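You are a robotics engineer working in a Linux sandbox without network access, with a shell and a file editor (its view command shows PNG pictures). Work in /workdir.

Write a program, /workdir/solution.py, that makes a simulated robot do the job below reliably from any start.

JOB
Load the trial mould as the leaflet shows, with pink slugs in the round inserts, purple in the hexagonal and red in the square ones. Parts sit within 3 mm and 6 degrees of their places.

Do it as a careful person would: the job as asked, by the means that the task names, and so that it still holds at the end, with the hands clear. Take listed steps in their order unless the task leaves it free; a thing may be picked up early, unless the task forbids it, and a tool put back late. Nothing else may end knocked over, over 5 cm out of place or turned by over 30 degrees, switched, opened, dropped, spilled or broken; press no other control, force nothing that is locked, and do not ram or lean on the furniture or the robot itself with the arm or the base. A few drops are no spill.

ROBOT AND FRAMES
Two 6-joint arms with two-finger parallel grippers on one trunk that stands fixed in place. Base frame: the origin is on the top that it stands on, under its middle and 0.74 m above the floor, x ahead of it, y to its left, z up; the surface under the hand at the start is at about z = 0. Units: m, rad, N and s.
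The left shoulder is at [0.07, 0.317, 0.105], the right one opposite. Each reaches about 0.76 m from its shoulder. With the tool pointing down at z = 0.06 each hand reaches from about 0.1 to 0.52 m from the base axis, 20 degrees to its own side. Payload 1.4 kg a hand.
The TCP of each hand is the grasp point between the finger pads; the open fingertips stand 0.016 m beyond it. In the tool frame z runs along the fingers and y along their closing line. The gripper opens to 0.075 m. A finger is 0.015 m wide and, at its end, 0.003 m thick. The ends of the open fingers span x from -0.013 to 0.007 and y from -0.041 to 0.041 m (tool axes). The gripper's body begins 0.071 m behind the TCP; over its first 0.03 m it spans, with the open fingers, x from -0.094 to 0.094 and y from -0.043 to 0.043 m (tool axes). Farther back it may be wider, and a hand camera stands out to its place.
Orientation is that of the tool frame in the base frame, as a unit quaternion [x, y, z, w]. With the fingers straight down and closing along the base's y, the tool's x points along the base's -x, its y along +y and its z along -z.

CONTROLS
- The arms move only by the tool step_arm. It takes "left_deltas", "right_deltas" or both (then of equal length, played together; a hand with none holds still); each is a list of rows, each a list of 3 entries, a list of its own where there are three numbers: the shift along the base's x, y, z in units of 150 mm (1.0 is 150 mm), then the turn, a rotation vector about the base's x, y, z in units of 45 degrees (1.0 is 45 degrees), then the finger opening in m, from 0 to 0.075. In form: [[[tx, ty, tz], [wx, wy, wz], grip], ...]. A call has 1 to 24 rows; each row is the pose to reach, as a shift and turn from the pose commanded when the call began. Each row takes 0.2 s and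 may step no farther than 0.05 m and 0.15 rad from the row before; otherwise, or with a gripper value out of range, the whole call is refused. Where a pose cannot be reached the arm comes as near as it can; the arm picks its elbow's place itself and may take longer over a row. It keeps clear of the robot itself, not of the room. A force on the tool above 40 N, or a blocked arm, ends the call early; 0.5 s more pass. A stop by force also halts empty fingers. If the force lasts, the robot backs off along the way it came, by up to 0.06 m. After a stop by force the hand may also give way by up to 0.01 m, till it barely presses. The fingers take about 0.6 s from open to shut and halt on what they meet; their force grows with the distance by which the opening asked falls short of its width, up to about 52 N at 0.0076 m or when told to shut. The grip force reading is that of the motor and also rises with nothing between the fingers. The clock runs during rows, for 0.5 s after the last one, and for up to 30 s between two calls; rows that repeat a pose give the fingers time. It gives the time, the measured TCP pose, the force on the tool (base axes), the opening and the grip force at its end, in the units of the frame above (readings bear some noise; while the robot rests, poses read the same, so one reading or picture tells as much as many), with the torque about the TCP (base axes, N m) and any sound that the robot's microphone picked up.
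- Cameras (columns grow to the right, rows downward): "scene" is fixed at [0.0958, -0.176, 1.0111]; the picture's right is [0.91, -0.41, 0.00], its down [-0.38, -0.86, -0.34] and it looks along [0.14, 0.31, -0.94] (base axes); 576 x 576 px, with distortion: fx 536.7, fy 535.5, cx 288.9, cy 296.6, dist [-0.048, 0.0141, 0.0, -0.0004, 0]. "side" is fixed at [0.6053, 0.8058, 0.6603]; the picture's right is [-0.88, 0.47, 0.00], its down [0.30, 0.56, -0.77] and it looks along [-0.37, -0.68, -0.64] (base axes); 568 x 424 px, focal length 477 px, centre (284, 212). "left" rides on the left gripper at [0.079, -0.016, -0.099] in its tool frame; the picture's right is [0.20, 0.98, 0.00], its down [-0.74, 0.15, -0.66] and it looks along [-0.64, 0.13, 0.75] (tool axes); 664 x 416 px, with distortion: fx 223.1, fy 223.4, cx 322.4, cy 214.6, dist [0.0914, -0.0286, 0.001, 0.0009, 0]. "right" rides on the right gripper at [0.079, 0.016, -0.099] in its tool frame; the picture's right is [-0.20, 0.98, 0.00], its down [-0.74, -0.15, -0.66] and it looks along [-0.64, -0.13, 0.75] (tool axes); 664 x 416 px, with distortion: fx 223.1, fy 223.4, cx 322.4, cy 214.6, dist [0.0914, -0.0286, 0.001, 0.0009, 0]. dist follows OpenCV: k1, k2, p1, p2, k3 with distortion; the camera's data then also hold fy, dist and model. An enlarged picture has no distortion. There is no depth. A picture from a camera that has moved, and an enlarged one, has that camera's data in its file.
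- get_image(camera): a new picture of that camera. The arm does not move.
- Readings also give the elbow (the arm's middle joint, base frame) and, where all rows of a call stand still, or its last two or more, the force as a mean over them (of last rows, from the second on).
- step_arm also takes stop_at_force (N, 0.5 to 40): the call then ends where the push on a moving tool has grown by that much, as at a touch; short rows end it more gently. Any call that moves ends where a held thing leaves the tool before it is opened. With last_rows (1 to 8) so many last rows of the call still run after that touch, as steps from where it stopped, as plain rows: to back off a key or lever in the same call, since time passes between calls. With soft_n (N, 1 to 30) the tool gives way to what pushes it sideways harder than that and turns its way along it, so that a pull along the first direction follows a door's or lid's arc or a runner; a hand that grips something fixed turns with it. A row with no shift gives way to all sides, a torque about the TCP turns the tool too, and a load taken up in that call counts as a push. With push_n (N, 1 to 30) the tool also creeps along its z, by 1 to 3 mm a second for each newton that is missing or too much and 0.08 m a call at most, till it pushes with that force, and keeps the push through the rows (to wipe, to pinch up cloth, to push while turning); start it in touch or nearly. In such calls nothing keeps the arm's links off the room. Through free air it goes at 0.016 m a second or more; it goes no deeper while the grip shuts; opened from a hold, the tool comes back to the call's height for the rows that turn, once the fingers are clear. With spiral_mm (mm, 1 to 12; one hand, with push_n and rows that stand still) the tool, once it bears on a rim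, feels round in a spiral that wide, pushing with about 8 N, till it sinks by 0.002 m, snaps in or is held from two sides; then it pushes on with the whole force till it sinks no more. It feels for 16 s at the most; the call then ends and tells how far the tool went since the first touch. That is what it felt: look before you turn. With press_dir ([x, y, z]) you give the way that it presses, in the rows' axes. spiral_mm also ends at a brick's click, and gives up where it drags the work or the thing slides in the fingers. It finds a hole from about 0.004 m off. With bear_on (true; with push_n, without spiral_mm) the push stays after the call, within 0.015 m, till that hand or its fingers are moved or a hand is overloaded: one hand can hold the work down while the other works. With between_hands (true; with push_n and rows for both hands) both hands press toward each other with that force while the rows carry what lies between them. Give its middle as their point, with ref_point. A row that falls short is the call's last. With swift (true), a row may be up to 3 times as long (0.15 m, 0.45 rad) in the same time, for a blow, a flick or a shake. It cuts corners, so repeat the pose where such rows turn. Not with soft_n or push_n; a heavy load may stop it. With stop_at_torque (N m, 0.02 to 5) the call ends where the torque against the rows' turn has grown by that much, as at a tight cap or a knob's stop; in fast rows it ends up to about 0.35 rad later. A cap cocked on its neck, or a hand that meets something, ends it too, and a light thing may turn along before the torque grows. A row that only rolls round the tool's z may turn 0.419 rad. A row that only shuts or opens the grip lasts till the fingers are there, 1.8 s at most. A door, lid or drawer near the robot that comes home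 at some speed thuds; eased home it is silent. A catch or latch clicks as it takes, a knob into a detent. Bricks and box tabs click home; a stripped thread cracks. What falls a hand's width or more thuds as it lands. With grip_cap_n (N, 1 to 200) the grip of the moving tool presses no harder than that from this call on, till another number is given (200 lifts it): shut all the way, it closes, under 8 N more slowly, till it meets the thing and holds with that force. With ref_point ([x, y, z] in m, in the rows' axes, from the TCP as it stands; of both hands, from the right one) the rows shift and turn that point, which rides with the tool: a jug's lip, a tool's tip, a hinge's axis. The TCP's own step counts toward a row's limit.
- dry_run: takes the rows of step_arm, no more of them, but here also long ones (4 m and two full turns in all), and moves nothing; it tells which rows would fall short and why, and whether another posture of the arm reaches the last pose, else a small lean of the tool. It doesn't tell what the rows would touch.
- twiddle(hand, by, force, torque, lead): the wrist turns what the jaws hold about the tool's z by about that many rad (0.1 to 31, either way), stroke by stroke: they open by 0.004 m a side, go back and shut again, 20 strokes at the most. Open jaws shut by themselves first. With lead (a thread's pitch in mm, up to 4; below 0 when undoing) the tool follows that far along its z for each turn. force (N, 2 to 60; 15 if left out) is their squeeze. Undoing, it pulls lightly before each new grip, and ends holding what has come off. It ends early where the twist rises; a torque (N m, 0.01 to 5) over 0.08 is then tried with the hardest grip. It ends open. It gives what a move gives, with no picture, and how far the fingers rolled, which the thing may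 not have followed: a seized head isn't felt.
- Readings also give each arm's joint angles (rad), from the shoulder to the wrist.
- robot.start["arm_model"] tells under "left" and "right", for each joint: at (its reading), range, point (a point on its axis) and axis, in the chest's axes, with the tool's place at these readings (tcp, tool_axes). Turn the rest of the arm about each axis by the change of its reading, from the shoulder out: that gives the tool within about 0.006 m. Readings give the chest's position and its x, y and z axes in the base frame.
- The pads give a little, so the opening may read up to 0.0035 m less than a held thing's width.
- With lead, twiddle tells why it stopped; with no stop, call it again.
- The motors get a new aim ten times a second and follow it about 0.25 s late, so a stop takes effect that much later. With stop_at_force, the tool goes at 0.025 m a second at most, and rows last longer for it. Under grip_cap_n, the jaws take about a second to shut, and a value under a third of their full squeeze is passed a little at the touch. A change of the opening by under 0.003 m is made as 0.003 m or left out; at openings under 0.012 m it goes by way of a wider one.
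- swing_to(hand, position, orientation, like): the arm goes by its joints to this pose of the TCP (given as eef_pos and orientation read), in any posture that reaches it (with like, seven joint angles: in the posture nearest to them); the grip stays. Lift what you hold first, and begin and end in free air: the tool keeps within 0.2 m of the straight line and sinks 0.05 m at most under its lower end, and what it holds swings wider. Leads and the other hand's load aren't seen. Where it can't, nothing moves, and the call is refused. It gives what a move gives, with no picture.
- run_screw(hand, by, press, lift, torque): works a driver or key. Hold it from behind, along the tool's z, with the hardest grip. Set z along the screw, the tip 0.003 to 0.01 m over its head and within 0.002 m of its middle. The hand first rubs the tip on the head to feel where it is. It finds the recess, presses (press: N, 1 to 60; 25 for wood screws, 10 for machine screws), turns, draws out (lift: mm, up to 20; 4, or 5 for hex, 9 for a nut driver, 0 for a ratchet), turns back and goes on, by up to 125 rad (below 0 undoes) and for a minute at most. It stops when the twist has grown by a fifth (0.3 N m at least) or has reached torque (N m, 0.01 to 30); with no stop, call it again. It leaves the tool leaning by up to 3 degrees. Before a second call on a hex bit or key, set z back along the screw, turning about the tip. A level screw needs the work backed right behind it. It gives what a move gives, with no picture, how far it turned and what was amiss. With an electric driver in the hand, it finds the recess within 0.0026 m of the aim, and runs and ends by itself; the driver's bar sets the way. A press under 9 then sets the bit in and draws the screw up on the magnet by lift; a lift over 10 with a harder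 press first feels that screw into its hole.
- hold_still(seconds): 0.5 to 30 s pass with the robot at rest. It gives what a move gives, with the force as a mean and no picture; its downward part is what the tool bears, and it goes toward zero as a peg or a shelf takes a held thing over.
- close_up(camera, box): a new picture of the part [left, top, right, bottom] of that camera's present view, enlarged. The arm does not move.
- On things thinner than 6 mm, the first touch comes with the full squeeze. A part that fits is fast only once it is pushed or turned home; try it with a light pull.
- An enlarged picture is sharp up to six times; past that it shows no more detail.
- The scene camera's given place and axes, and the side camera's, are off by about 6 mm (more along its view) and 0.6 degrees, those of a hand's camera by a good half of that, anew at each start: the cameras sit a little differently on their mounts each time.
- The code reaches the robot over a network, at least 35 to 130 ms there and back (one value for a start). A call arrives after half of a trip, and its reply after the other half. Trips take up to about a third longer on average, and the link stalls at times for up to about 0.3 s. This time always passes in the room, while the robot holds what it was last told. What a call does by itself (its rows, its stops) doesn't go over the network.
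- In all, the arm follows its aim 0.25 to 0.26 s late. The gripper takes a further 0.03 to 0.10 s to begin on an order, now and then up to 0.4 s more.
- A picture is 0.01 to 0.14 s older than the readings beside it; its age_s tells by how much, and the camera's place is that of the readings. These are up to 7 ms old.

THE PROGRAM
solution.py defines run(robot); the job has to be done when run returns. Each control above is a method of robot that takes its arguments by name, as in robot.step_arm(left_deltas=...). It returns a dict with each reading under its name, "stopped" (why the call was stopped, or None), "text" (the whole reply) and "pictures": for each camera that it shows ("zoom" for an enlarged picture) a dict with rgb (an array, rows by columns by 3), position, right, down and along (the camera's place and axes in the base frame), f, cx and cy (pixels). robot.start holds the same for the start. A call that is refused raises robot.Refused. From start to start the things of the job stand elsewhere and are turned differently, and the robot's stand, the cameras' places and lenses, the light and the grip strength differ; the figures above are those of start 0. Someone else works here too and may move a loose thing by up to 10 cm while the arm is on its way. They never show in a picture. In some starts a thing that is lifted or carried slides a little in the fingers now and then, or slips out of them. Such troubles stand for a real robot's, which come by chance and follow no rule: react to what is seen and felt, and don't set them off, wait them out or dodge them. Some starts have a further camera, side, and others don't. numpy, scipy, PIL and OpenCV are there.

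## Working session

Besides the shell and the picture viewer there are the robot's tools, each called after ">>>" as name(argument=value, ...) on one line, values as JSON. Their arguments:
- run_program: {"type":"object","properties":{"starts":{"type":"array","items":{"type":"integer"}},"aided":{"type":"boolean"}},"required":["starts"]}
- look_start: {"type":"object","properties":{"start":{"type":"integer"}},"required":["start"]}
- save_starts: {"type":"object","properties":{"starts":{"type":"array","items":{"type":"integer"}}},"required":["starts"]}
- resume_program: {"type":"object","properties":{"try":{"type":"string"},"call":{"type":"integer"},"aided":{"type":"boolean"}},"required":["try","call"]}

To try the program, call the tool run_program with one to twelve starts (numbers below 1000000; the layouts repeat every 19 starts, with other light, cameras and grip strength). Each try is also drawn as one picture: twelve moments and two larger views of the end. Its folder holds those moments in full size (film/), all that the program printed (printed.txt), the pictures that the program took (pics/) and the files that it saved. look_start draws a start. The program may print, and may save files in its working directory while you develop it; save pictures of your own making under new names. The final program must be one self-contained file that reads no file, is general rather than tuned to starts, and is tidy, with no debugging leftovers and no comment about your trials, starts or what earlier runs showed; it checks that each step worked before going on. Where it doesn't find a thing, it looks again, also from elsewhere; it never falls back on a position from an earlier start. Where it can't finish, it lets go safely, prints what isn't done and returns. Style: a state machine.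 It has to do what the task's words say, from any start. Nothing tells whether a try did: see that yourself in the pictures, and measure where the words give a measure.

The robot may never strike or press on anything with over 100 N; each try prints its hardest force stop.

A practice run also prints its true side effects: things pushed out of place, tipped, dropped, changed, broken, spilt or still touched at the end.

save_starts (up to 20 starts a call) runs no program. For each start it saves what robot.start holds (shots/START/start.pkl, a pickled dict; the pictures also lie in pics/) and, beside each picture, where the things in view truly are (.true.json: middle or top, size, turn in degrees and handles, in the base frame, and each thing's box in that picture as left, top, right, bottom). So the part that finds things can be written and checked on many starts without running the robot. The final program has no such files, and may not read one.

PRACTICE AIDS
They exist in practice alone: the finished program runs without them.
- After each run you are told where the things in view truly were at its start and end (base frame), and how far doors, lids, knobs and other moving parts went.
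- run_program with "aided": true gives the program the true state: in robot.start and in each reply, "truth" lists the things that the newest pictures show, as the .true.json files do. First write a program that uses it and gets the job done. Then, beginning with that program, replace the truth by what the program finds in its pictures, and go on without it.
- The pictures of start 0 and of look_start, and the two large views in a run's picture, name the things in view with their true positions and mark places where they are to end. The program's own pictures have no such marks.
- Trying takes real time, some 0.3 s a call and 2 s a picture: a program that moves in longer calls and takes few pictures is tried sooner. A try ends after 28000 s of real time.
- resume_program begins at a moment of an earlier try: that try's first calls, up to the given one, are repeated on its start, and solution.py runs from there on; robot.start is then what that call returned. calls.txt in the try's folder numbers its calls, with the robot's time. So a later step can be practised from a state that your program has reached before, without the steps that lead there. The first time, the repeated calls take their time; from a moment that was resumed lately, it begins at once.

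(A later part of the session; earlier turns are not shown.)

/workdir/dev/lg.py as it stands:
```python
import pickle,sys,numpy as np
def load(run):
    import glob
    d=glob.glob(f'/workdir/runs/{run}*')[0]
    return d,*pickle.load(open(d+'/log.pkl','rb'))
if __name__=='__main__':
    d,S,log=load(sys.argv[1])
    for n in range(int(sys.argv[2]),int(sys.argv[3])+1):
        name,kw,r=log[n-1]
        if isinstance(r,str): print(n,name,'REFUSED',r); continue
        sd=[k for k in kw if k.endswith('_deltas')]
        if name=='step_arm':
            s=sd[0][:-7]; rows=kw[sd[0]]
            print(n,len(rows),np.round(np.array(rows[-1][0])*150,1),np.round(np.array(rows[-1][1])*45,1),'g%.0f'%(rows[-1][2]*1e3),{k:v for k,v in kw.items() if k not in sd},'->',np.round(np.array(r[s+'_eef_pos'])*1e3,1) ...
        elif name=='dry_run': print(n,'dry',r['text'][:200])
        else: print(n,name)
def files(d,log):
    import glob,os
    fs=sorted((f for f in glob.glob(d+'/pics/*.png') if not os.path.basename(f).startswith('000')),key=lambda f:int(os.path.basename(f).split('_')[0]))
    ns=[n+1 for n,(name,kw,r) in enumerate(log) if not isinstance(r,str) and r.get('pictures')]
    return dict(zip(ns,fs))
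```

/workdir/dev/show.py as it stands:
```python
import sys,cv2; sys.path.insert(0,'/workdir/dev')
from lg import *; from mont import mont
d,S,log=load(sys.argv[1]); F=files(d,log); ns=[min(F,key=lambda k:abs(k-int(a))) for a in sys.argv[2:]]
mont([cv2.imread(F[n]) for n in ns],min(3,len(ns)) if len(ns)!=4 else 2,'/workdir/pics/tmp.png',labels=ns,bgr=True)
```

```bash
cd /workdir; awk '$1>=500' runs/015_start124/notes.txt | grep -v "recognise.* q0.[0-5]" | grep -v inspect | head -120 | cut -c1-170
```

```text
500 INSERT guide pin t=1011
502  left 2.0541 0.3959 -1.0
504 CHECK guide pin t=1016
505  check guide pin q0.86 s0.69 c0.00 at(166 -261 12.7|0.6) d(-0.0 0.9 0.6|0.1 -0.3)
505 CHOOSE  t=1017
505 REVIEW  t=1017
507  sight mould q0.69 s0.83 c0.00 at(211 -351 0.0|0.2) d(0.1 -0.8 0.0|0.2 0.0)
524  sight mould q0.68 s0.86 c0.00 at(212 -351 -0.3|0.0) d(0.8 0.4 -0.3|0.2 0.3)
525 CHOOSE  t=1045
527  plan seatings 5.0 4.987
527 PICK lid t=1046
529  pick lid q0.77 s0.87 c0.89 at(396 -507 1.1|0.3) d(1.9 -2.6 3.4|0.7 -0.1)
531  pick lid q0.78 s0.80 c0.88 at(396 -507 1.2|0.3) d(-0.7 -0.5 0.1|0.0 -0.1)
536  grip lid 0.0639
537 CARRY lid t=1057
538  hold lid q0.81 s0.76 c0.00 at(397 -506 83.3|0.6) d(-0.5 0.4 0.3|0.2 -0.0)
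541 ALIGN lid t=1063
542  hold lid q0.84 s0.76 c0.00 at(210 -352 90.3|0.7) d(0.0 -0.0 0.0|0.1 0.1)
542  sight mould q0.73 s0.11 c0.00 at(213 -351 0.3|0.1) d(0.6 -0.6 0.3|0.1 -0.1)
542  miss 5.9184
544  hold lid q0.86 s0.76 c0.00 at(214 -350 75.0|0.3) d(0.0 0.0 -0.0|0.0 -0.0)
544  sight mould q0.72 s0.11 c0.00 at(212 -351 0.2|0.1) d(-0.3 0.2 0.2|0.1 0.0)
544  miss 2.3366
546 INSERT lid t=1069
547  left 1.1624 1.4109 -1.0
549 CHECK lid t=1076
550  check lid q0.89 s0.74 c0.00 at(212 -351 52.9|0.0) d(-0.4 -0.5 -0.3|0.2 0.0)
550 CHOOSE  t=1077
552  plan seatings 0.0 0.5168
552 PICK thermometer t=1078
555  pick thermometer q0.34 s0.48 c1.00 at(327 -235 22.2|65.0) d(-21.5 -5.3 14.1|64.6 -0.6)
555 ! PICK: the thermometer is not where it was
555 RECOVER thermometer t=1087
555 REVIEW  t=1087
557  sight mould q0.28 s0.84 c0.00 at(210 -350 0.2|1.2) d(-2.0 0.6 0.2|1.2 0.9)
559  sight mould q0.35 s0.91 c0.00 at(212 -351 0.0|0.1) d(0.2 -0.3 0.0|0.1 0.1)
561  sight mould q0.33 s0.70 c0.00 at(216 -354 1.5|0.8) d(3.5 -2.9 1.5|0.8 -0.5)
563  sight mould q0.22 s0.55 c0.00 at(212 -358 0.5|0.8) d(-0.4 -7.1 0.5|0.8 0.8)
565  sight mould q0.28 s0.63 c0.00 at(210 -354 -1.6|0.8) d(-2.4 -2.6 -1.6|0.8 -0.1)
565  recognise mould q0.63 s0.81 c0.70 at(349 -227 -10.7|0.3)
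568  sight mould q0.76 s0.17 c0.00 at(352 -228 -10.5|0.4) d(2.2 -1.4 0.2|0.3 -0.1)
570  sight mould q0.48 s0.89 c0.00 at(349 -226 -10.7|0.5) d(-0.6 0.3 -0.0|0.2 -0.1)
572  sight mould q0.66 s0.79 c0.00 at(349 -226 -10.6|0.3) d(-0.5 0.1 0.0|0.1 -0.0)
573 CHOOSE  t=1159
573 SURVEY  t=1159
653  recognise thermometer q0.70 s0.06 c0.96 at(426 -321 2.3|50.1)
655  recognise thermometer q0.63 s0.13 c0.41 at(458 -205 2.7|50.0)
686 CHOOSE  t=1559
686 SURVEY  t=1559
704  recognise tray q0.85 s0.68 c0.97 at(135 -607 -3.6|0.2)
718  recognise tray q0.76 s0.73 c0.96 at(135 -606 -1.9|0.3)
755  recognise rack q0.65 s0.57 c0.77 at(425 -45 2.7|0.3)
784  recognise rack q0.81 s0.22 c0.88 at(404 -91 0.4|0.4)
796 CHOOSE  t=1960
796 SURVEY  t=1960
814  recognise thermometer q0.61 s0.74 c1.00 at(546 -169 46.5|146.5)
818  recognise thermometer q0.61 s0.78 c0.94 at(589 -247 1.7|28.2)
819  recognise thermometer q0.75 s0.91 c0.95 at(694 -261 -4.1|23.3)
819 CHOOSE  t=2132
821  plan seatings 25.0 47.806
821 PICK thermometer t=2134
822 ! PICK: the arm stopped: stopped in row 21 (right hand): the force on the tool passed its limit at 40 N (the readings are from after the stop); the commanded pose is 
822 RECOVER thermometer t=2136
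822 REVIEW  t=2136
824  sight mould q0.62 s0.81 c0.00 at(350 -226 -10.3|0.4) d(1.3 0.5 -10.3|0.4 0.0)
827  sight mould q0.64 s0.89 c0.00 at(350 -225 -10.3|0.3) d(0.2 0.5 -0.1|0.2 0.1)
828 CHOOSE  t=2144
828 SURVEY  t=2144
936 CHOOSE  t=2480
936 SURVEY  t=2480
954  recognise tray q0.86 s0.68 c0.96 at(135 -607 -3.1|0.3)
969  recognise tray q0.76 s0.73 c0.97 at(135 -607 -1.8|0.2)
969  recognise tray q0.62 s0.03 c1.00 at(456 -225 0.6|0.3)
1002  recognise rack q0.67 s0.56 c0.77 at(422 -51 2.0|0.3)
1025  recognise rack q0.81 s0.22 c0.88 at(405 -90 0.3|0.4)
1028  recognise thermometer q0.66 s0.45 c1.00 at(365 -234 60.6|45.7)
1028 CHOOSE  t=2752
1030  plan seatings 50.0 11.5363
1030 PICK thermometer t=2753
1032  pick thermometer q0.47 s0.61 c1.00 at(373 -236 70.2|55.7) d(8.1 -1.7 9.5|10.0 2.9)
1032 ! PICK: the thermometer is not where it was
1032 RECOVER thermometer t=2756
1032 REVIEW  t=2756
1034  sight mould q0.61 s0.80 c0.00 at(350 -227 -9.9|0.4) d(0.0 -1.5 -9.9|0.4 -0.3)
1037  sight mould q0.66 s0.89 c0.00 at(350 -225 -9.9|0.4) d(-0.3 1.9 -0.0|0.1 0.3)
1038 CHOOSE  t=2762
1038 SURVEY  t=2762
1117 ! Traceback (most recent call last):
  File "solution.py", line 1728, in run
    try: Loader(rec).run()
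         ~~~~~~~~~~~~~~~^^
  File "solution.py", line 1232, in run
    state = getattr(self, state.name.lower())()
  File "solution.py", line 1722, in g
    _L.append('%3d %s %s t=%.0f'%(len(_R[0].log),name.upper(),self.part.kind.name if self.part and name not in('choose','survey','review') else '',time.time()-_T0)); retu
                                                                                                                                                                          
  File "solution.py", line 1461, in survey
    self.travel(station)
    ~~~~~~~~~~~^^^^^^^^^
  File "solution.py", line 1273, in travel
    self.move(self.planner.route(self.hand.tool, goal, self.load)[1:])
    ~~~~~~~~~^^^^^^^^^^^^^^^^^^^^^^^^^^^^^^^^^^^^^^^^^^^^^^^^^^^^^^^^^
  File "solution.py", line 1261, in move
    if stopped := self.follow(path, pace, **options):
                  ~~~~~~~~~~~^^^^^^^^^^^^^^^^^^^^^^^
  File "solution.py", line 1255, in follow
    stopped = self.hand.follow(path, pace, **options)
  File "solution.py", line 744, in follow
    if stopped := self.read(self.robot.step_arm(**self.rows(steps[first:first + 24]), **options)):
                            ~~~~~~~~~~~~~~~~~~~^^^^^^^^^^^^^^^^^^^^^^^^^^^^^^^^^^^^^^^^^^^^^^^^^
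  File "solution.py", line 1714, in f
    if len(s.log)>1500 or time.time()-_T0>3000: raise RuntimeError('practice cap')
                                                ^^^^^^^^^^^^^^^^^^^^^^^^^^^^^^^^^^
RuntimeError: practice cap
```

```bash
cd /workdir; python dev/show.py 015_start124 545 553 555 557 580 600; cat dev/tr.py; python dev/tr.py 015_start124 548 560 thermo | cut -c1-250
```

```text
"""Calls with the truth of the thing nearest to the tool."""
import sys; sys.path.insert(0,'/workdir/dev')
from lg import *
d,S,log=load(sys.argv[1]); side=[k for n,kw,r in log for k in kw if k.endswith('_deltas')][-1][:-7]
pos=None
for n in range(1,int(sys.argv[3])+1):
    name,kw,r=log[n-1]
    if not isinstance(r,str) and side+'_eef_pos' in r: pos=np.array(r[side+'_eef_pos'])
    if n<int(sys.argv[2]) or isinstance(r,str) or name=='dry_run': continue
    T=[t for t in r.get('truth',[]) if len(sys.argv)<5 or sys.argv[4] in t['name']]
    t=min(T,key=lambda t:np.linalg.norm(np.array(t['centre'])-pos)) if T else None
    s='%d %s'%(n,name[:5])
    if name=='step_arm':
        rows=kw[side+'_deltas']
        s+=' %d %s g%.0f %s -> %s F%s w%.4f t%.1f %s'%(len(rows),np.round(np.array(rows[-1][0])*150,1),rows[-1][2]*1e3,kw.get('stop_at_force',''),np.round(pos*1e3,1),r[side+'_contact_force'],r[side+'_grip_width'],r['clock'],(r['stopped'] or '')[:60])
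        if 'sound' in r: s+=' SOUND '+str(r['sound'])
    elif t: s+=' %s %s y%s t%s'%(t['name'],t['centre'],t['yaw'],t['tilt'])
    print(s)
548 step_ 2 [0 0 0] g73  -> [ 222.  -351.4   83.1] F[0.2, 0.2, 0.1] w0.0728 t635.0 
549 step_ 4 [-0.2  0.2 22.2] g73  -> [ 222.  -351.4  103.3] F[-0.2, -0.3, -1.6] w0.0728 t636.4 
550 get_i
553 step_ 3 [-0.2  0.2 19.2] g52  -> [ 224.  -350.5  121.7] F[-1.9, -0.9, -7.9] w0.0635 t638.1 
554 step_ 8 [134.9 128.1  -2.9] g52  -> [ 359.6 -220.3  119.1] F[-3.7, -2.0, -7.7] w0.0635 t640.3 
555 close
556 step_ 16 [-147.5 -126.4   11.3] g75  -> [ 209.4 -349.7  132.2] F[1.3, -0.5, 1.8] w0.0747 t646.1 
557 get_i
558 step_ 8 [ 4.9  4.8 -2.5] g75  -> [ 213.3 -344.4  129.8] F[-2.1, 0.1, -0.9] w0.0747 t651.6 
559 get_i
560 step_ 16 [-2.6 -2.5  1.7] g75  -> [ 211.4 -346.3  131.8] F[0.0, 0.0, 0.1] w0.0747 t657.2 
```

View /workdir/pics/tmp.png

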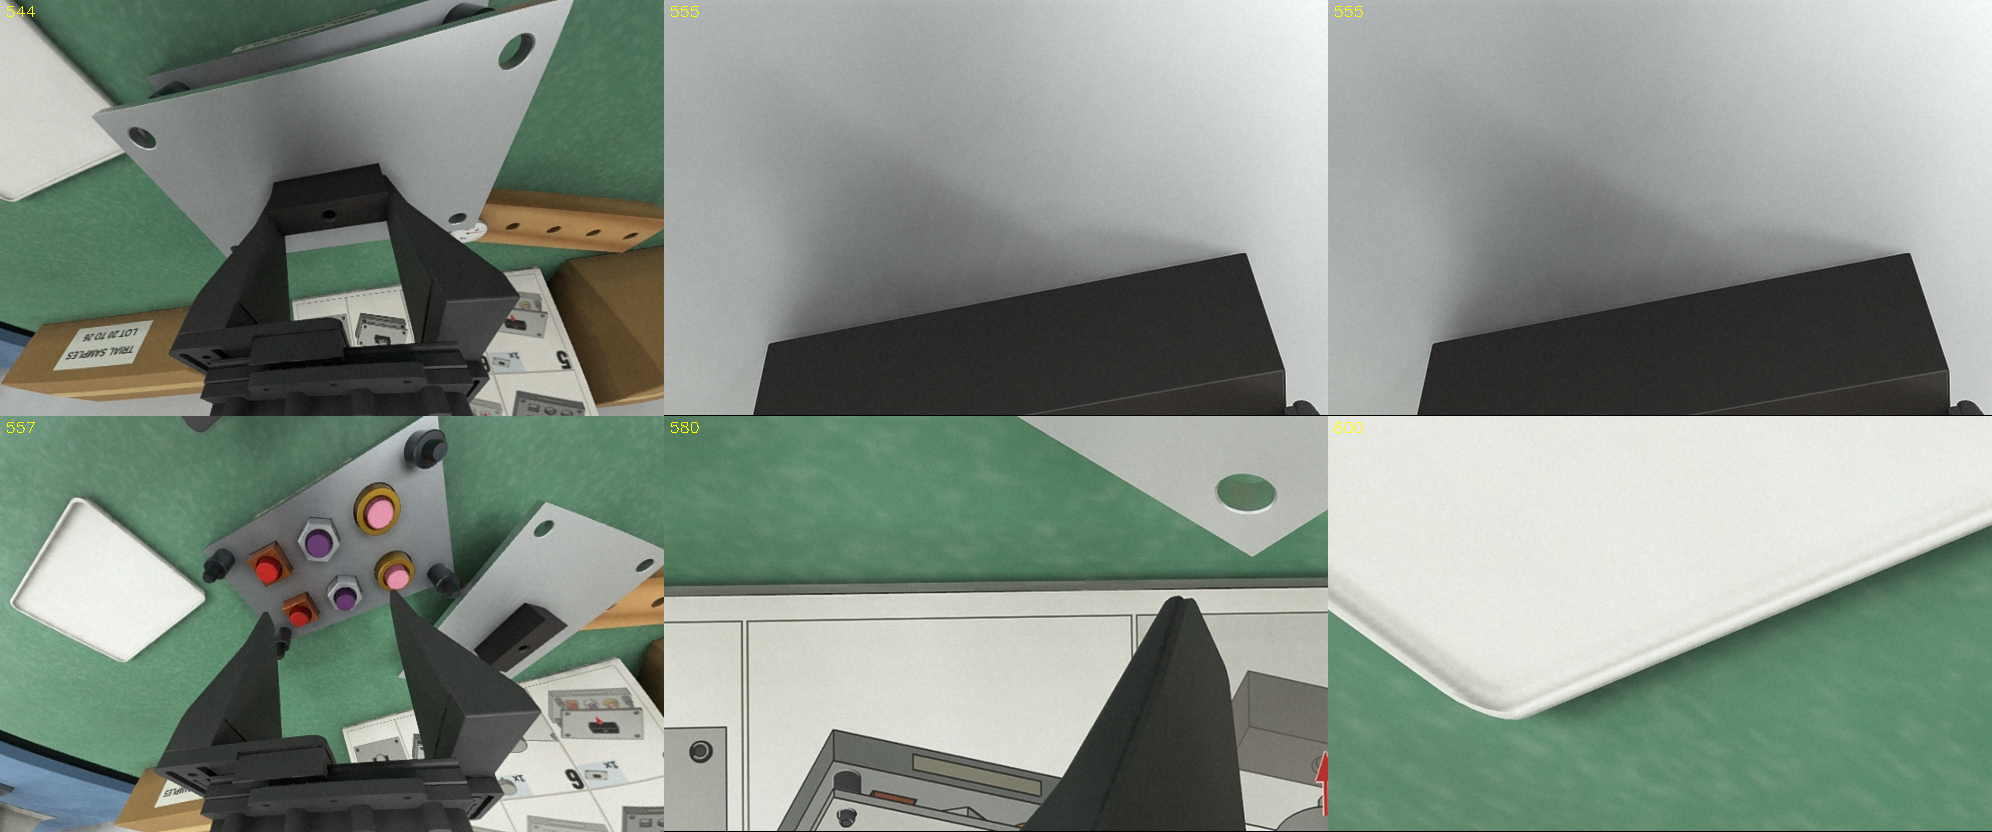

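```bash
cd /workdir; f(){ awk -v a=$2 -v b=$3 '$1>=a && $1<=b' runs/015_start$1/notes.txt | grep -v "recognise.* q0.[0-5]" | grep -v inspect | cut -c1-150; echo; }; echo 115; f 115 195 262; echo 130; f 130 120 420
```

```text
115
195  left -0.5502 0.6575 2.2638
197 CHECK square insert t=543
198  check square insert q0.82 s0.73 c0.00 at(272 -383 15.1|0.5) d(-0.4 0.4 0.5|0.2 0.1)
198 CHOOSE  t=544
204  plan seatings 15.0 15.2892
204 PICK square insert t=548
206  pick square insert q0.88 s0.84 c0.88 at(136 -236 1.1|0.7) d(-2.6 -0.6 0.3|0.4 -0.0)
208  pick square insert q0.84 s0.85 c0.83 at(136 -236 1.2|0.8) d(0.1 0.1 0.1|0.1 0.1)
211  grip square insert 0.0279
212 CARRY square insert t=591
213  hold square insert q0.90 s0.59 c0.00 at(140 -234 84.6|0.4) d(0.2 -0.0 -0.4|0.5 0.1)
216 SET_DOWN square insert t=594
228 ! SET_DOWN: there is no place to set the square insert down
228 RECOVER square insert t=601
228 REVIEW  t=601
230  sight mould q0.71 s0.80 c0.00 at(247 -332 0.1|0.1) d(1.0 1.0 0.1|0.1 0.1)
238  sight mould q0.72 s0.80 c0.00 at(248 -332 0.4|0.1) d(0.6 -0.8 0.2|0.2 0.1)
239 CARRY square insert t=621
240  hold square insert q0.83 s0.59 c0.00 at(272 -334 97.6|15.3) d(0.0 0.0 -0.0|0.0 -0.1)
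242 ALIGN square insert t=627
244  hold square insert q0.89 s0.59 c0.00 at(217 -384 86.9|0.8) d(0.0 -0.0 -0.1|0.0 0.0)
244  sight mould q0.70 s0.59 c0.00 at(248 -329 0.8|0.7) d(-0.3 3.0 0.8|0.7 -0.4)
244  miss 17.178
247  hold square insert q0.89 s0.59 c0.00 at(217 -378 33.9|0.7) d(0.0 0.1 0.1|0.1 -0.1)
247  sight mould q0.68 s0.54 c0.00 at(247 -329 0.7|0.5) d(-0.3 0.4 0.7|0.5 0.2)
247  miss 0.6154
247 INSERT square insert t=635
248  left 0.0053 0.6231 0.2114
250 CHECK square insert t=640
251  check square insert q0.86 s0.60 c0.00 at(218 -378 15.1|0.6) d(0.2 0.4 0.9|0.3 -0.1)
251 CHOOSE  t=641
253  plan seatings 10.0 9.9385
253 PICK red slug t=643
255  pick red slug q0.87 s0.82 c0.97 at(157 -650 5.4|0.2) d(-2.7 0.3 1.8|0.2 0.3)
257  pick red slug q0.91 s0.82 c0.98 at(157 -650 5.7|0.3) d(0.3 0.2 0.3|0.1 0.1)
259  grip red slug 0.0167
260 CARRY red slug t=652
261  hold red slug q0.93 s0.45 c0.00 at(156 -651 87.6|0.7) d(-1.5 -1.6 0.9|0.5 0.0)

130
120 CHECK square insert t=373
121  check square insert q0.90 s0.62 c0.00 at(308 -343 15.0|0.2) d(-0.0 0.8 0.6|0.3 0.2)
121 CHOOSE  t=374
123  plan seatings 10.0 9.733
123 PICK hexagonal insert t=375
125  pick hexagonal insert q0.89 s0.88 c0.68 at(258 -139 0.9|0.3) d(-0.5 2.8 0.0|0.2 -0.1)
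127  pick hexagonal insert q0.86 s0.86 c0.58 at(257 -138 0.9|0.2) d(-0.9 0.6 -0.0|0.0 0.2)
130  grip hexagonal insert 0.0296
131 CARRY hexagonal insert t=408
132  hold hexagonal insert q0.75 s0.67 c0.00 at(258 -139 88.1|0.3) d(1.0 -0.6 -0.2|0.0 -0.3)
134 ALIGN hexagonal insert t=412
136  hold hexagonal insert q0.81 s0.67 c0.00 at(249 -298 90.6|0.5) d(0.0 -0.0 -0.0|0.0 -0.0)
136  sight mould q0.78 s0.72 c0.00 at(276 -295 -0.0|0.2) d(-0.2 0.8 -0.0|0.2 0.1)
136  miss 17.4105
137 ! ALIGN: the hexagonal insert has left the fingers
137 RECOVER hexagonal insert t=417
138 REVIEW  t=418
140  sight mould q0.74 s0.87 c0.00 at(275 -294 0.4|0.0) d(-0.9 0.2 0.4|0.3 -0.0)
148  sight mould q0.75 s0.88 c0.00 at(275 -295 -0.3|0.1) d(-0.5 -0.8 -0.6|0.1 0.1)
151 CHOOSE  t=434
151 SURVEY  t=434
260 CHOOSE  t=1174
260 SURVEY  t=1174
262  recognise lid q0.79 s0.82 c0.79 at(447 -526 -0.7|0.0)
263  recognise pink slug q0.89 s0.93 c1.00 at(229 -505 3.7|0.2)
264  recognise purple slug q0.73 s0.61 c0.94 at(246 -557 1.9|0.2)
265  recognise round insert q0.88 s0.88 c0.85 at(197 -130 1.2|0.3)
279  recognise rack q0.65 s0.56 c0.70 at(447 -75 -1.2|0.5)
279  recognise tray q0.78 s0.89 c0.89 at(223 -570 -2.8|0.3)
280  recognise thermometer q0.82 s0.72 c0.66 at(440 -160 8.0|0.1)
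281  recognise guide pin q0.88 s0.78 c0.90 at(443 -102 12.3|0.1)
282  recognise pink slug q0.88 s0.88 c0.99 at(215 -623 3.8|0.0)
283  recognise purple slug q0.91 s0.85 c0.96 at(182 -520 4.2|0.1)
284  recognise red slug q0.92 s0.87 c0.94 at(198 -571 3.7|0.1)
285  recognise red slug q0.91 s0.86 c0.95 at(262 -608 3.3|0.2)
300  recognise tray q0.80 s0.74 c0.98 at(224 -568 -1.1|0.4)
314  recognise lid q0.80 s0.88 c0.84 at(450 -528 2.3|0.6)
328  recognise lid q0.72 s0.94 c0.83 at(449 -527 1.5|0.4)
340  recognise rack q0.88 s0.82 c0.85 at(449 -58 1.8|0.9)
341  recognise guide pin q0.87 s0.55 c0.87 at(449 -53 13.5|0.2)
347  recognise guide pin q0.87 s0.57 c0.91 at(453 -4 12.8|0.5)
348  recognise guide pin q0.87 s0.56 c0.89 at(456 44 13.0|0.5)
364  recognise square insert q0.70 s0.81 c0.84 at(132 -186 1.2|0.3)
372 CHOOSE  t=1627
372 SURVEY  t=1627
403  recognise hexagonal insert q0.61 s0.55 c0.92 at(306 -359 30.4|59.2)
404  recognise hexagonal insert q0.61 s0.53 c0.94 at(460 -577 8.5|33.9)
420  recognise hexagonal insert q0.60 s0.55 c0.89 at(59 -374 19.4|98.7)
```

```bash
cd /workdir; f(){ awk -v a=$2 -v b=$3 '$1>=a && $1<=b' runs/015_start$1/notes.txt | grep -v "recognise.* q0.[0-5]" | grep -v inspect | cut -c1-150; echo; }; echo 127; f 127 215 345; echo 128; f 128 100 150
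```

```text
127
216  plan seatings 5.0 5.3257
216 PICK round insert t=693
218  pick round insert q0.76 s0.86 c0.79 at(144 -238 0.6|0.6) d(-2.1 4.8 1.3|0.3 -1.4)
220  pick round insert q0.76 s0.87 c0.82 at(146 -239 0.1|0.6) d(1.3 -0.4 -0.5|0.1 0.8)
223  grip round insert 0.0315
224 CARRY round insert t=715
225  hold round insert q0.84 s0.69 c0.00 at(147 -239 86.9|0.4) d(-0.2 -0.5 -0.0|0.1 -0.4)
227 ALIGN round insert t=719
229  hold round insert q0.84 s0.69 c0.00 at(258 -232 87.2|0.2) d(0.1 0.0 -0.1|0.0 -0.3)
229  sight mould q0.65 s0.79 c0.00 at(284 -283 0.5|0.4) d(-2.6 -0.4 0.5|0.4 0.2)
229  miss 16.1661
232  hold round insert q0.73 s0.68 c0.00 at(265 -232 24.7|32.8) d(9.8 0.4 -13.5|33.7 4.6)
232  sight mould q0.61 s0.80 c0.00 at(285 -282 0.3|0.3) d(1.6 1.2 0.3|0.3 0.1)
232 ! ALIGN: the round insert has slid in the fingers
232 RECOVER round insert t=732
233 ! RECOVER: the round insert has left the fingers
233 RECOVER round insert t=734
235 REVIEW  t=736
237  sight mould q0.67 s0.85 c0.00 at(285 -282 0.2|0.2) d(-0.6 0.1 -0.1|0.3 -0.2)
245  sight mould q0.64 s0.87 c0.00 at(284 -282 0.4|0.1) d(-0.5 -0.3 0.2|0.2 0.3)
246 CHOOSE  t=752
246 SURVEY  t=752
268 CHOOSE  t=799
268 SURVEY  t=799
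270  recognise lid q0.67 s0.89 c0.82 at(458 -543 -0.1|0.2)
270  recognise rack q0.80 s0.56 c0.75 at(442 -136 0.4|0.3)
271  recognise thermometer q0.82 s0.63 c0.68 at(439 -238 8.6|0.3)
272  recognise guide pin q0.85 s0.55 c0.93 at(443 -180 10.0|0.1)
273  recognise guide pin q0.81 s0.35 c0.78 at(441 -133 12.6|0.2)
274  recognise pink slug q0.81 s0.93 c1.00 at(239 -500 3.4|0.2)
275  recognise purple slug q0.89 s0.93 c0.93 at(196 -474 3.7|0.2)
278  recognise rack q0.70 s0.61 c0.85 at(441 -200 -0.6|0.5)
278  recognise tray q0.75 s0.97 c0.88 at(189 -538 -1.6|0.2)
279  recognise guide pin q0.83 s0.61 c0.84 at(443 -131 10.4|0.2)
280  recognise pink slug q0.80 s0.90 c1.00 at(140 -566 4.3|0.2)
281  recognise purple slug q0.86 s0.85 c0.93 at(211 -546 3.5|0.2)
282  recognise red slug q0.83 s0.84 c0.96 at(183 -593 3.1|0.2)
283  recognise red slug q0.91 s0.86 c0.96 at(168 -520 3.7|0.2)
286  recognise tray q0.84 s0.87 c0.99 at(189 -536 -0.5|0.6)
288  recognise lid q0.72 s0.87 c0.86 at(460 -545 1.7|0.4)
290  recognise lid q0.61 s0.92 c0.85 at(460 -544 1.8|0.3)
291  recognise guide pin q0.83 s0.63 c0.85 at(446 -84 12.3|0.2)
293  recognise rack q0.83 s0.85 c0.92 at(444 -136 2.2|1.0)
294  recognise guide pin q0.83 s0.54 c0.83 at(448 -35 12.4|0.1)
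301  recognise rack q0.86 s0.53 c0.90 at(443 -136 -0.3|0.6)
302 CHOOSE  t=916
302 SURVEY  t=916
305  recognise round insert q0.76 s0.67 c0.95 at(258 -231 23.6|21.5)
305 CHOOSE  t=935
307  plan seatings 5.0 16.5334
307 PICK round insert t=939
309  pick round insert q0.74 s0.69 c0.92 at(260 -230 23.6|21.9) d(2.0 0.7 -0.1|0.4 0.5)
311  pick round insert q0.75 s0.69 c0.87 at(261 -230 23.2|22.2) d(0.8 0.3 -0.4|0.4 0.4)
316  grip round insert 0.0315
317 CARRY round insert t=959
318  hold round insert q0.84 s0.70 c0.00 at(261 -231 92.8|22.3) d(1.3 -1.0 0.3|0.5 -0.3)
320 ALIGN round insert t=962
322  hold round insert q0.84 s0.70 c0.00 at(260 -232 87.9|0.8) d(-0.0 0.0 0.0|0.1 -0.3)
322  sight mould q0.66 s0.77 c0.00 at(283 -283 0.4|0.5) d(-1.0 -0.6 0.4|0.5 -0.4)
322  miss 16.7856
325  hold round insert q0.79 s0.70 c0.00 at(255 -233 36.5|0.7) d(-0.3 0.1 0.3|0.3 -0.4)
325  sight mould q0.69 s0.78 c0.00 at(284 -283 0.5|0.4) d(0.8 -0.1 0.5|0.4 0.0)
325  miss 2.2095
328 INSERT round insert t=974
330  left 1.0694 0.3841 -1.0
332 CHECK round insert t=978
333  check round insert q0.76 s0.67 c0.00 at(256 -232 15.3|0.5) d(-0.7 0.5 0.5|0.4 -0.3)
333 CHOOSE  t=980
335  plan seatings 10.0 9.88
335 PICK red slug t=982
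337  pick red slug q0.86 s0.83 c0.94 at(183 -593 4.9|0.3) d(0.5 -0.2 1.8|0.3 -0.2)
339  pick red slug q0.91 s0.82 c0.96 at(184 -593 4.8|0.4) d(0.4 0.0 -0.1|0.1 -0.1)
341  grip red slug 0.0168
342 CARRY red slug t=992
343  hold red slug q0.92 s0.47 c0.00 at(183 -594 87.0|0.1) d(-0.7 -0.1 0.5|0.5 0.3)
345 ALIGN red slug t=996

128
101  plan seatings 10.0 9.5929
101 PICK hexagonal insert t=317
103  pick hexagonal insert q0.88 s0.87 c0.68 at(322 -170 1.4|0.7) d(2.8 1.3 0.2|0.4 -0.8)
105  pick hexagonal insert q0.85 s0.85 c0.59 at(321 -170 1.8|0.6) d(-1.0 -0.5 0.4|0.1 -0.1)
108  grip hexagonal insert 0.0296
109 CARRY hexagonal insert t=357
110  hold hexagonal insert q0.84 s0.69 c0.00 at(322 -170 89.9|0.7) d(0.1 -0.6 -0.4|0.1 -0.1)
112 ALIGN hexagonal insert t=361
114  hold hexagonal insert q0.50 s0.60 c0.00 at(257 -358 114.7|124.9) d(9.6 0.6 24.8|125.0 15.2)
114  sight mould q0.72 s0.67 c0.00 at(220 -361 0.2|0.1) d(0.5 -0.6 0.2|0.1 -0.2)
114 ! ALIGN: the hexagonal insert has slid in the fingers
114 RECOVER hexagonal insert t=390
114 REVIEW  t=390
115 ! REVIEW: the hexagonal insert has left the fingers
115 RECOVER hexagonal insert t=392
116 REVIEW  t=393
118  sight mould q0.72 s0.86 c0.00 at(218 -361 0.0|0.2) d(-1.7 -0.4 -0.2|0.2 -0.2)
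126  sight mould q0.74 s0.90 c0.00 at(219 -361 -0.1|0.2) d(0.7 0.3 -0.1|0.1 0.5)
130 CHOOSE  t=409
132  plan seatings 5.0 4.7567
132 PICK square insert t=410
134  pick square insert q0.87 s0.85 c0.86 at(229 -107 1.9|0.6) d(2.0 3.0 -0.3|0.3 -0.9)
136  pick square insert q0.85 s0.85 c0.97 at(229 -107 1.8|0.6) d(-0.4 -0.7 -0.1|0.1 -0.1)
139  grip square insert 0.0278
140 ! PICK: the square insert has left the fingers
140 RECOVER square insert t=455
142 REVIEW  t=456
144  sight mould q0.73 s0.86 c0.00 at(218 -361 -0.1|0.0) d(-0.5 0.4 -0.1|0.0 -0.2)
```

```bash
cd /workdir; python dev/lg.py 015_start127 229 235 | cut -c1-300; python dev/lg.py 015_start128 110 116 | cut -c1-300;  python dev/lg.py 015_start130 136 139 | cut -c1-300; python dev/lg.py 015_start115 213 228 | cut -c1-250;  awk '$1>=420 && $1<=500' runs/015_start130/notes.txt | grep -v "recognise.* q0.[0-5]" | grep -v inspect | cut -c1-150 | head -30; python dev/show.py 015_start130 140 143 144 153 
```

```text
229 close_up
230 11 [ -1.5  -0.2 -53.6] [-0.2  0.4  1. ] g0 {'stop_at_force': 25} -> [ 259.  -226.6   67.4] [-1.1, -0.7, 4.8] 0.0283 
231 get_image
232 close_up
233 6 [ 0.7 -0.  70.5] [-0. -0. -0.] g0 {} -> [ 256.6 -233.5   68.9] [-1.2, -1.2, -0.2] 0.0 stopped in row 1 (right hand): the held thing left the tool; the commanded pose is now the measured one
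234 2 [0 0 0] [0 0 0] g46 {} -> [ 256.7 -234.1   68.9] [0.0, 0.5, -0.9] 0.0465 
235 4 [ 0.4 -0.  35.1] [-0. -0.  0.] g46 {} -> [ 257.8 -233.8  101.7] [0.5, 0.6, -0.7] 0.0465 
110 close_up
111 dry every row is in reach
112 10 [ -74.7 -192.1    1.6] [-1.5 -0.2  2.5] g0 {} -> [ 253.4 -365.4  122.1] [2.1, -0.2, 1.4] 0.0258 
113 get_image
114 close_up
115 4 [  5.9 -16.2   6.6] [  2.2   9.7 -22. ] g0 {} -> [ 253.2 -364.8  122.6] [-0.6, 0.4, -0.3] 0.0 stopped in row 1 (right hand): the held thing left the tool; the commanded pose is now the measured one
116 2 [0 0 0] [0 0 0] g44 {} -> [ 253.2 -364.9  122.6] [0.1, 0.1, -0.1] 0.0436 
136 close_up
137 12 [  0.    1.3 -57.8] [0.5 0.4 0.5] g0 {'stop_at_force': 25} -> [ 259.3 -308.   109.6] [1.9, -0.3, 2.3] 0.0143 stopped in row 4 (right hand): the held thing left the tool; the commanded pose is now the measured one
138 2 [0 0 0] [0 0 0] g44 {} -> [ 259.2 -308.3  109.4] [-1.4, 0.9, -0.2] 0.0442 
139 3 [ 9.6  2.6 20.2] [-0.2 10.2 -2.3] g75 {} -> [ 269.4 -304.6  129.1] [-2.9, -0.3, -1.7] 0.0751 
213 close_up
214 dry right hand would fall short: row 1 (row 1: joint 4 at its end (1 is at the shoulder); short by 0.004 m and 0.0 rad; another posture of the arm reaches the last pose)
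215 dry right hand would fall short: row 1, 2 (row 1: joint 4 at its end (1 is at the shoulder); short by 0.004 m and 0.0 rad; another posture of the arm reaches the last pose)
216 dry right hand would fall short: row 1 (row 1: joint 4 at its end (1 is at the shoulder); short by 0.004 m and 0.0 rad; another posture of the arm reaches the last pose)
217 dry right hand would fall short: row 1 (row 1: joint 4 at its end (1 is at the shoulder); short by 0.004 m and 0.0 rad; another posture of the arm reaches the last pose)
218 dry right hand would fall short: row 1 (row 1: joint 4 at its end (1 is at the shoulder); short by 0.004 m and 0.0 rad; another posture of the arm reaches the last pose)
219 dry right hand would fall short: row 1 (row 1: joint 4 at its end (1 is at the shoulder); short by 0.004 m and 0.0 rad; another posture of the arm reaches the last pose)
220 dry right hand would fall short: row 1 (row 1: joint 4 at its end (1 is at the shoulder); short by 0.004 m and 0.0 rad; another posture of the arm reaches the last pose)
221 dry right hand would fall short: row 1 (row 1: joint 4 at its end (1 is at the shoulder); short by 0.004 m and 0.0 rad; another posture of the arm reaches the last pose)
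222 dry right hand would fall short: row 1 (row 1: joint 4 at its end (1 is at the shoulder); short by 0.004 m and 0.0 rad; another posture of the arm reaches the last pose)
223 dry right hand would fall short: row 1 (row 1: joint 4 at its end (1 is at the shoulder); short by 0.004 m and 0.0 rad; another posture of the arm reaches the last pose)
224 dry right hand would fall short: row 1 (row 1: joint 4 at its end (1 is at the shoulder); short by 0.004 m and 0.0 rad; another posture of the arm reaches the last pose)
225 dry right hand would fall short: row 1 (row 1: joint 4 at its end (1 is at the shoulder); short by 0.004 m and 0.0 rad; another posture of the arm reaches the last pose)
226 dry right hand would fall short: row 1 (row 1: joint 4 at its end (1 is at the shoulder); short by 0.004 m and 0.0 rad; another posture of the arm reaches the last pose)
227 dry right hand would fall short: row 1 (row 1: joint 4 at its end (1 is at the shoulder); short by 0.004 m and 0.0 rad; another posture of the arm reaches the last pose)
228 dry right hand would fall short: row 1 (row 1: joint 4 at its end (1 is at the shoulder); short by 0.004 m and 0.0 rad; another posture of the arm reaches the last pose)
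420  recognise hexagonal insert q0.60 s0.55 c0.89 at(59 -374 19.4|98.7)
425  recognise hexagonal insert q0.71 s0.81 c1.00 at(245 -303 24.9|34.9)
425 CHOOSE  t=2307
427  plan seatings 25.0 9.9464
427 PICK hexagonal insert t=2310
430  pick hexagonal insert q0.85 s0.77 c1.00 at(244 -303 25.2|35.4) d(-1.3 -0.6 0.3|0.4 -0.0)
432  pick hexagonal insert q0.86 s0.82 c1.00 at(244 -303 25.3|35.4) d(0.1 0.1 0.1|0.1 0.2)
434  grip hexagonal insert 0.0296
435 CARRY hexagonal insert t=2327
436  hold hexagonal insert q0.78 s0.68 c0.00 at(245 -302 96.6|35.3) d(1.5 -0.0 0.5|0.1 -0.2)
438 ALIGN hexagonal insert t=2333
440  hold hexagonal insert q0.84 s0.65 c0.00 at(246 -297 89.7|0.8) d(-0.0 0.1 0.1|0.0 -0.1)
440  sight mould q0.75 s0.56 c0.00 at(277 -297 0.6|0.1) d(1.9 -1.4 0.6|0.1 -0.3)
440  miss 17.1204
443  hold hexagonal insert q0.91 s0.65 c0.00 at(248 -298 33.9|0.1) d(-0.1 0.1 0.0|0.1 -0.1)
443  sight mould q0.73 s0.55 c0.00 at(277 -296 0.6|0.1) d(-0.1 1.0 0.6|0.1 0.2)
443  miss 1.0806
444 INSERT hexagonal insert t=2341
445  left 0.4944 0.6172 2.1226
447 CHECK hexagonal insert t=2344
448  check hexagonal insert q0.85 s0.61 c0.00 at(249 -298 15.3|0.2) d(0.3 -0.1 0.8|0.3 0.2)
448 CHOOSE  t=2345
450  plan seatings 10.0 9.7459
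450 PICK round insert t=2345
453  pick round insert q0.85 s0.89 c0.88 at(197 -128 1.2|0.3) d(0.3 1.6 0.1|0.3 -0.8)
455  pick round insert q0.83 s0.86 c0.83 at(198 -129 0.9|0.4) d(0.6 -0.6 -0.4|0.1 1.9)
457  grip round insert 0.0316
458 CARRY round insert t=2359
459  hold round insert q0.91 s0.67 c0.00 at(197 -129 87.9|0.4) d(0.7 0.4 -0.0|0.2 0.0)
461 ALIGN round insert t=2362
```

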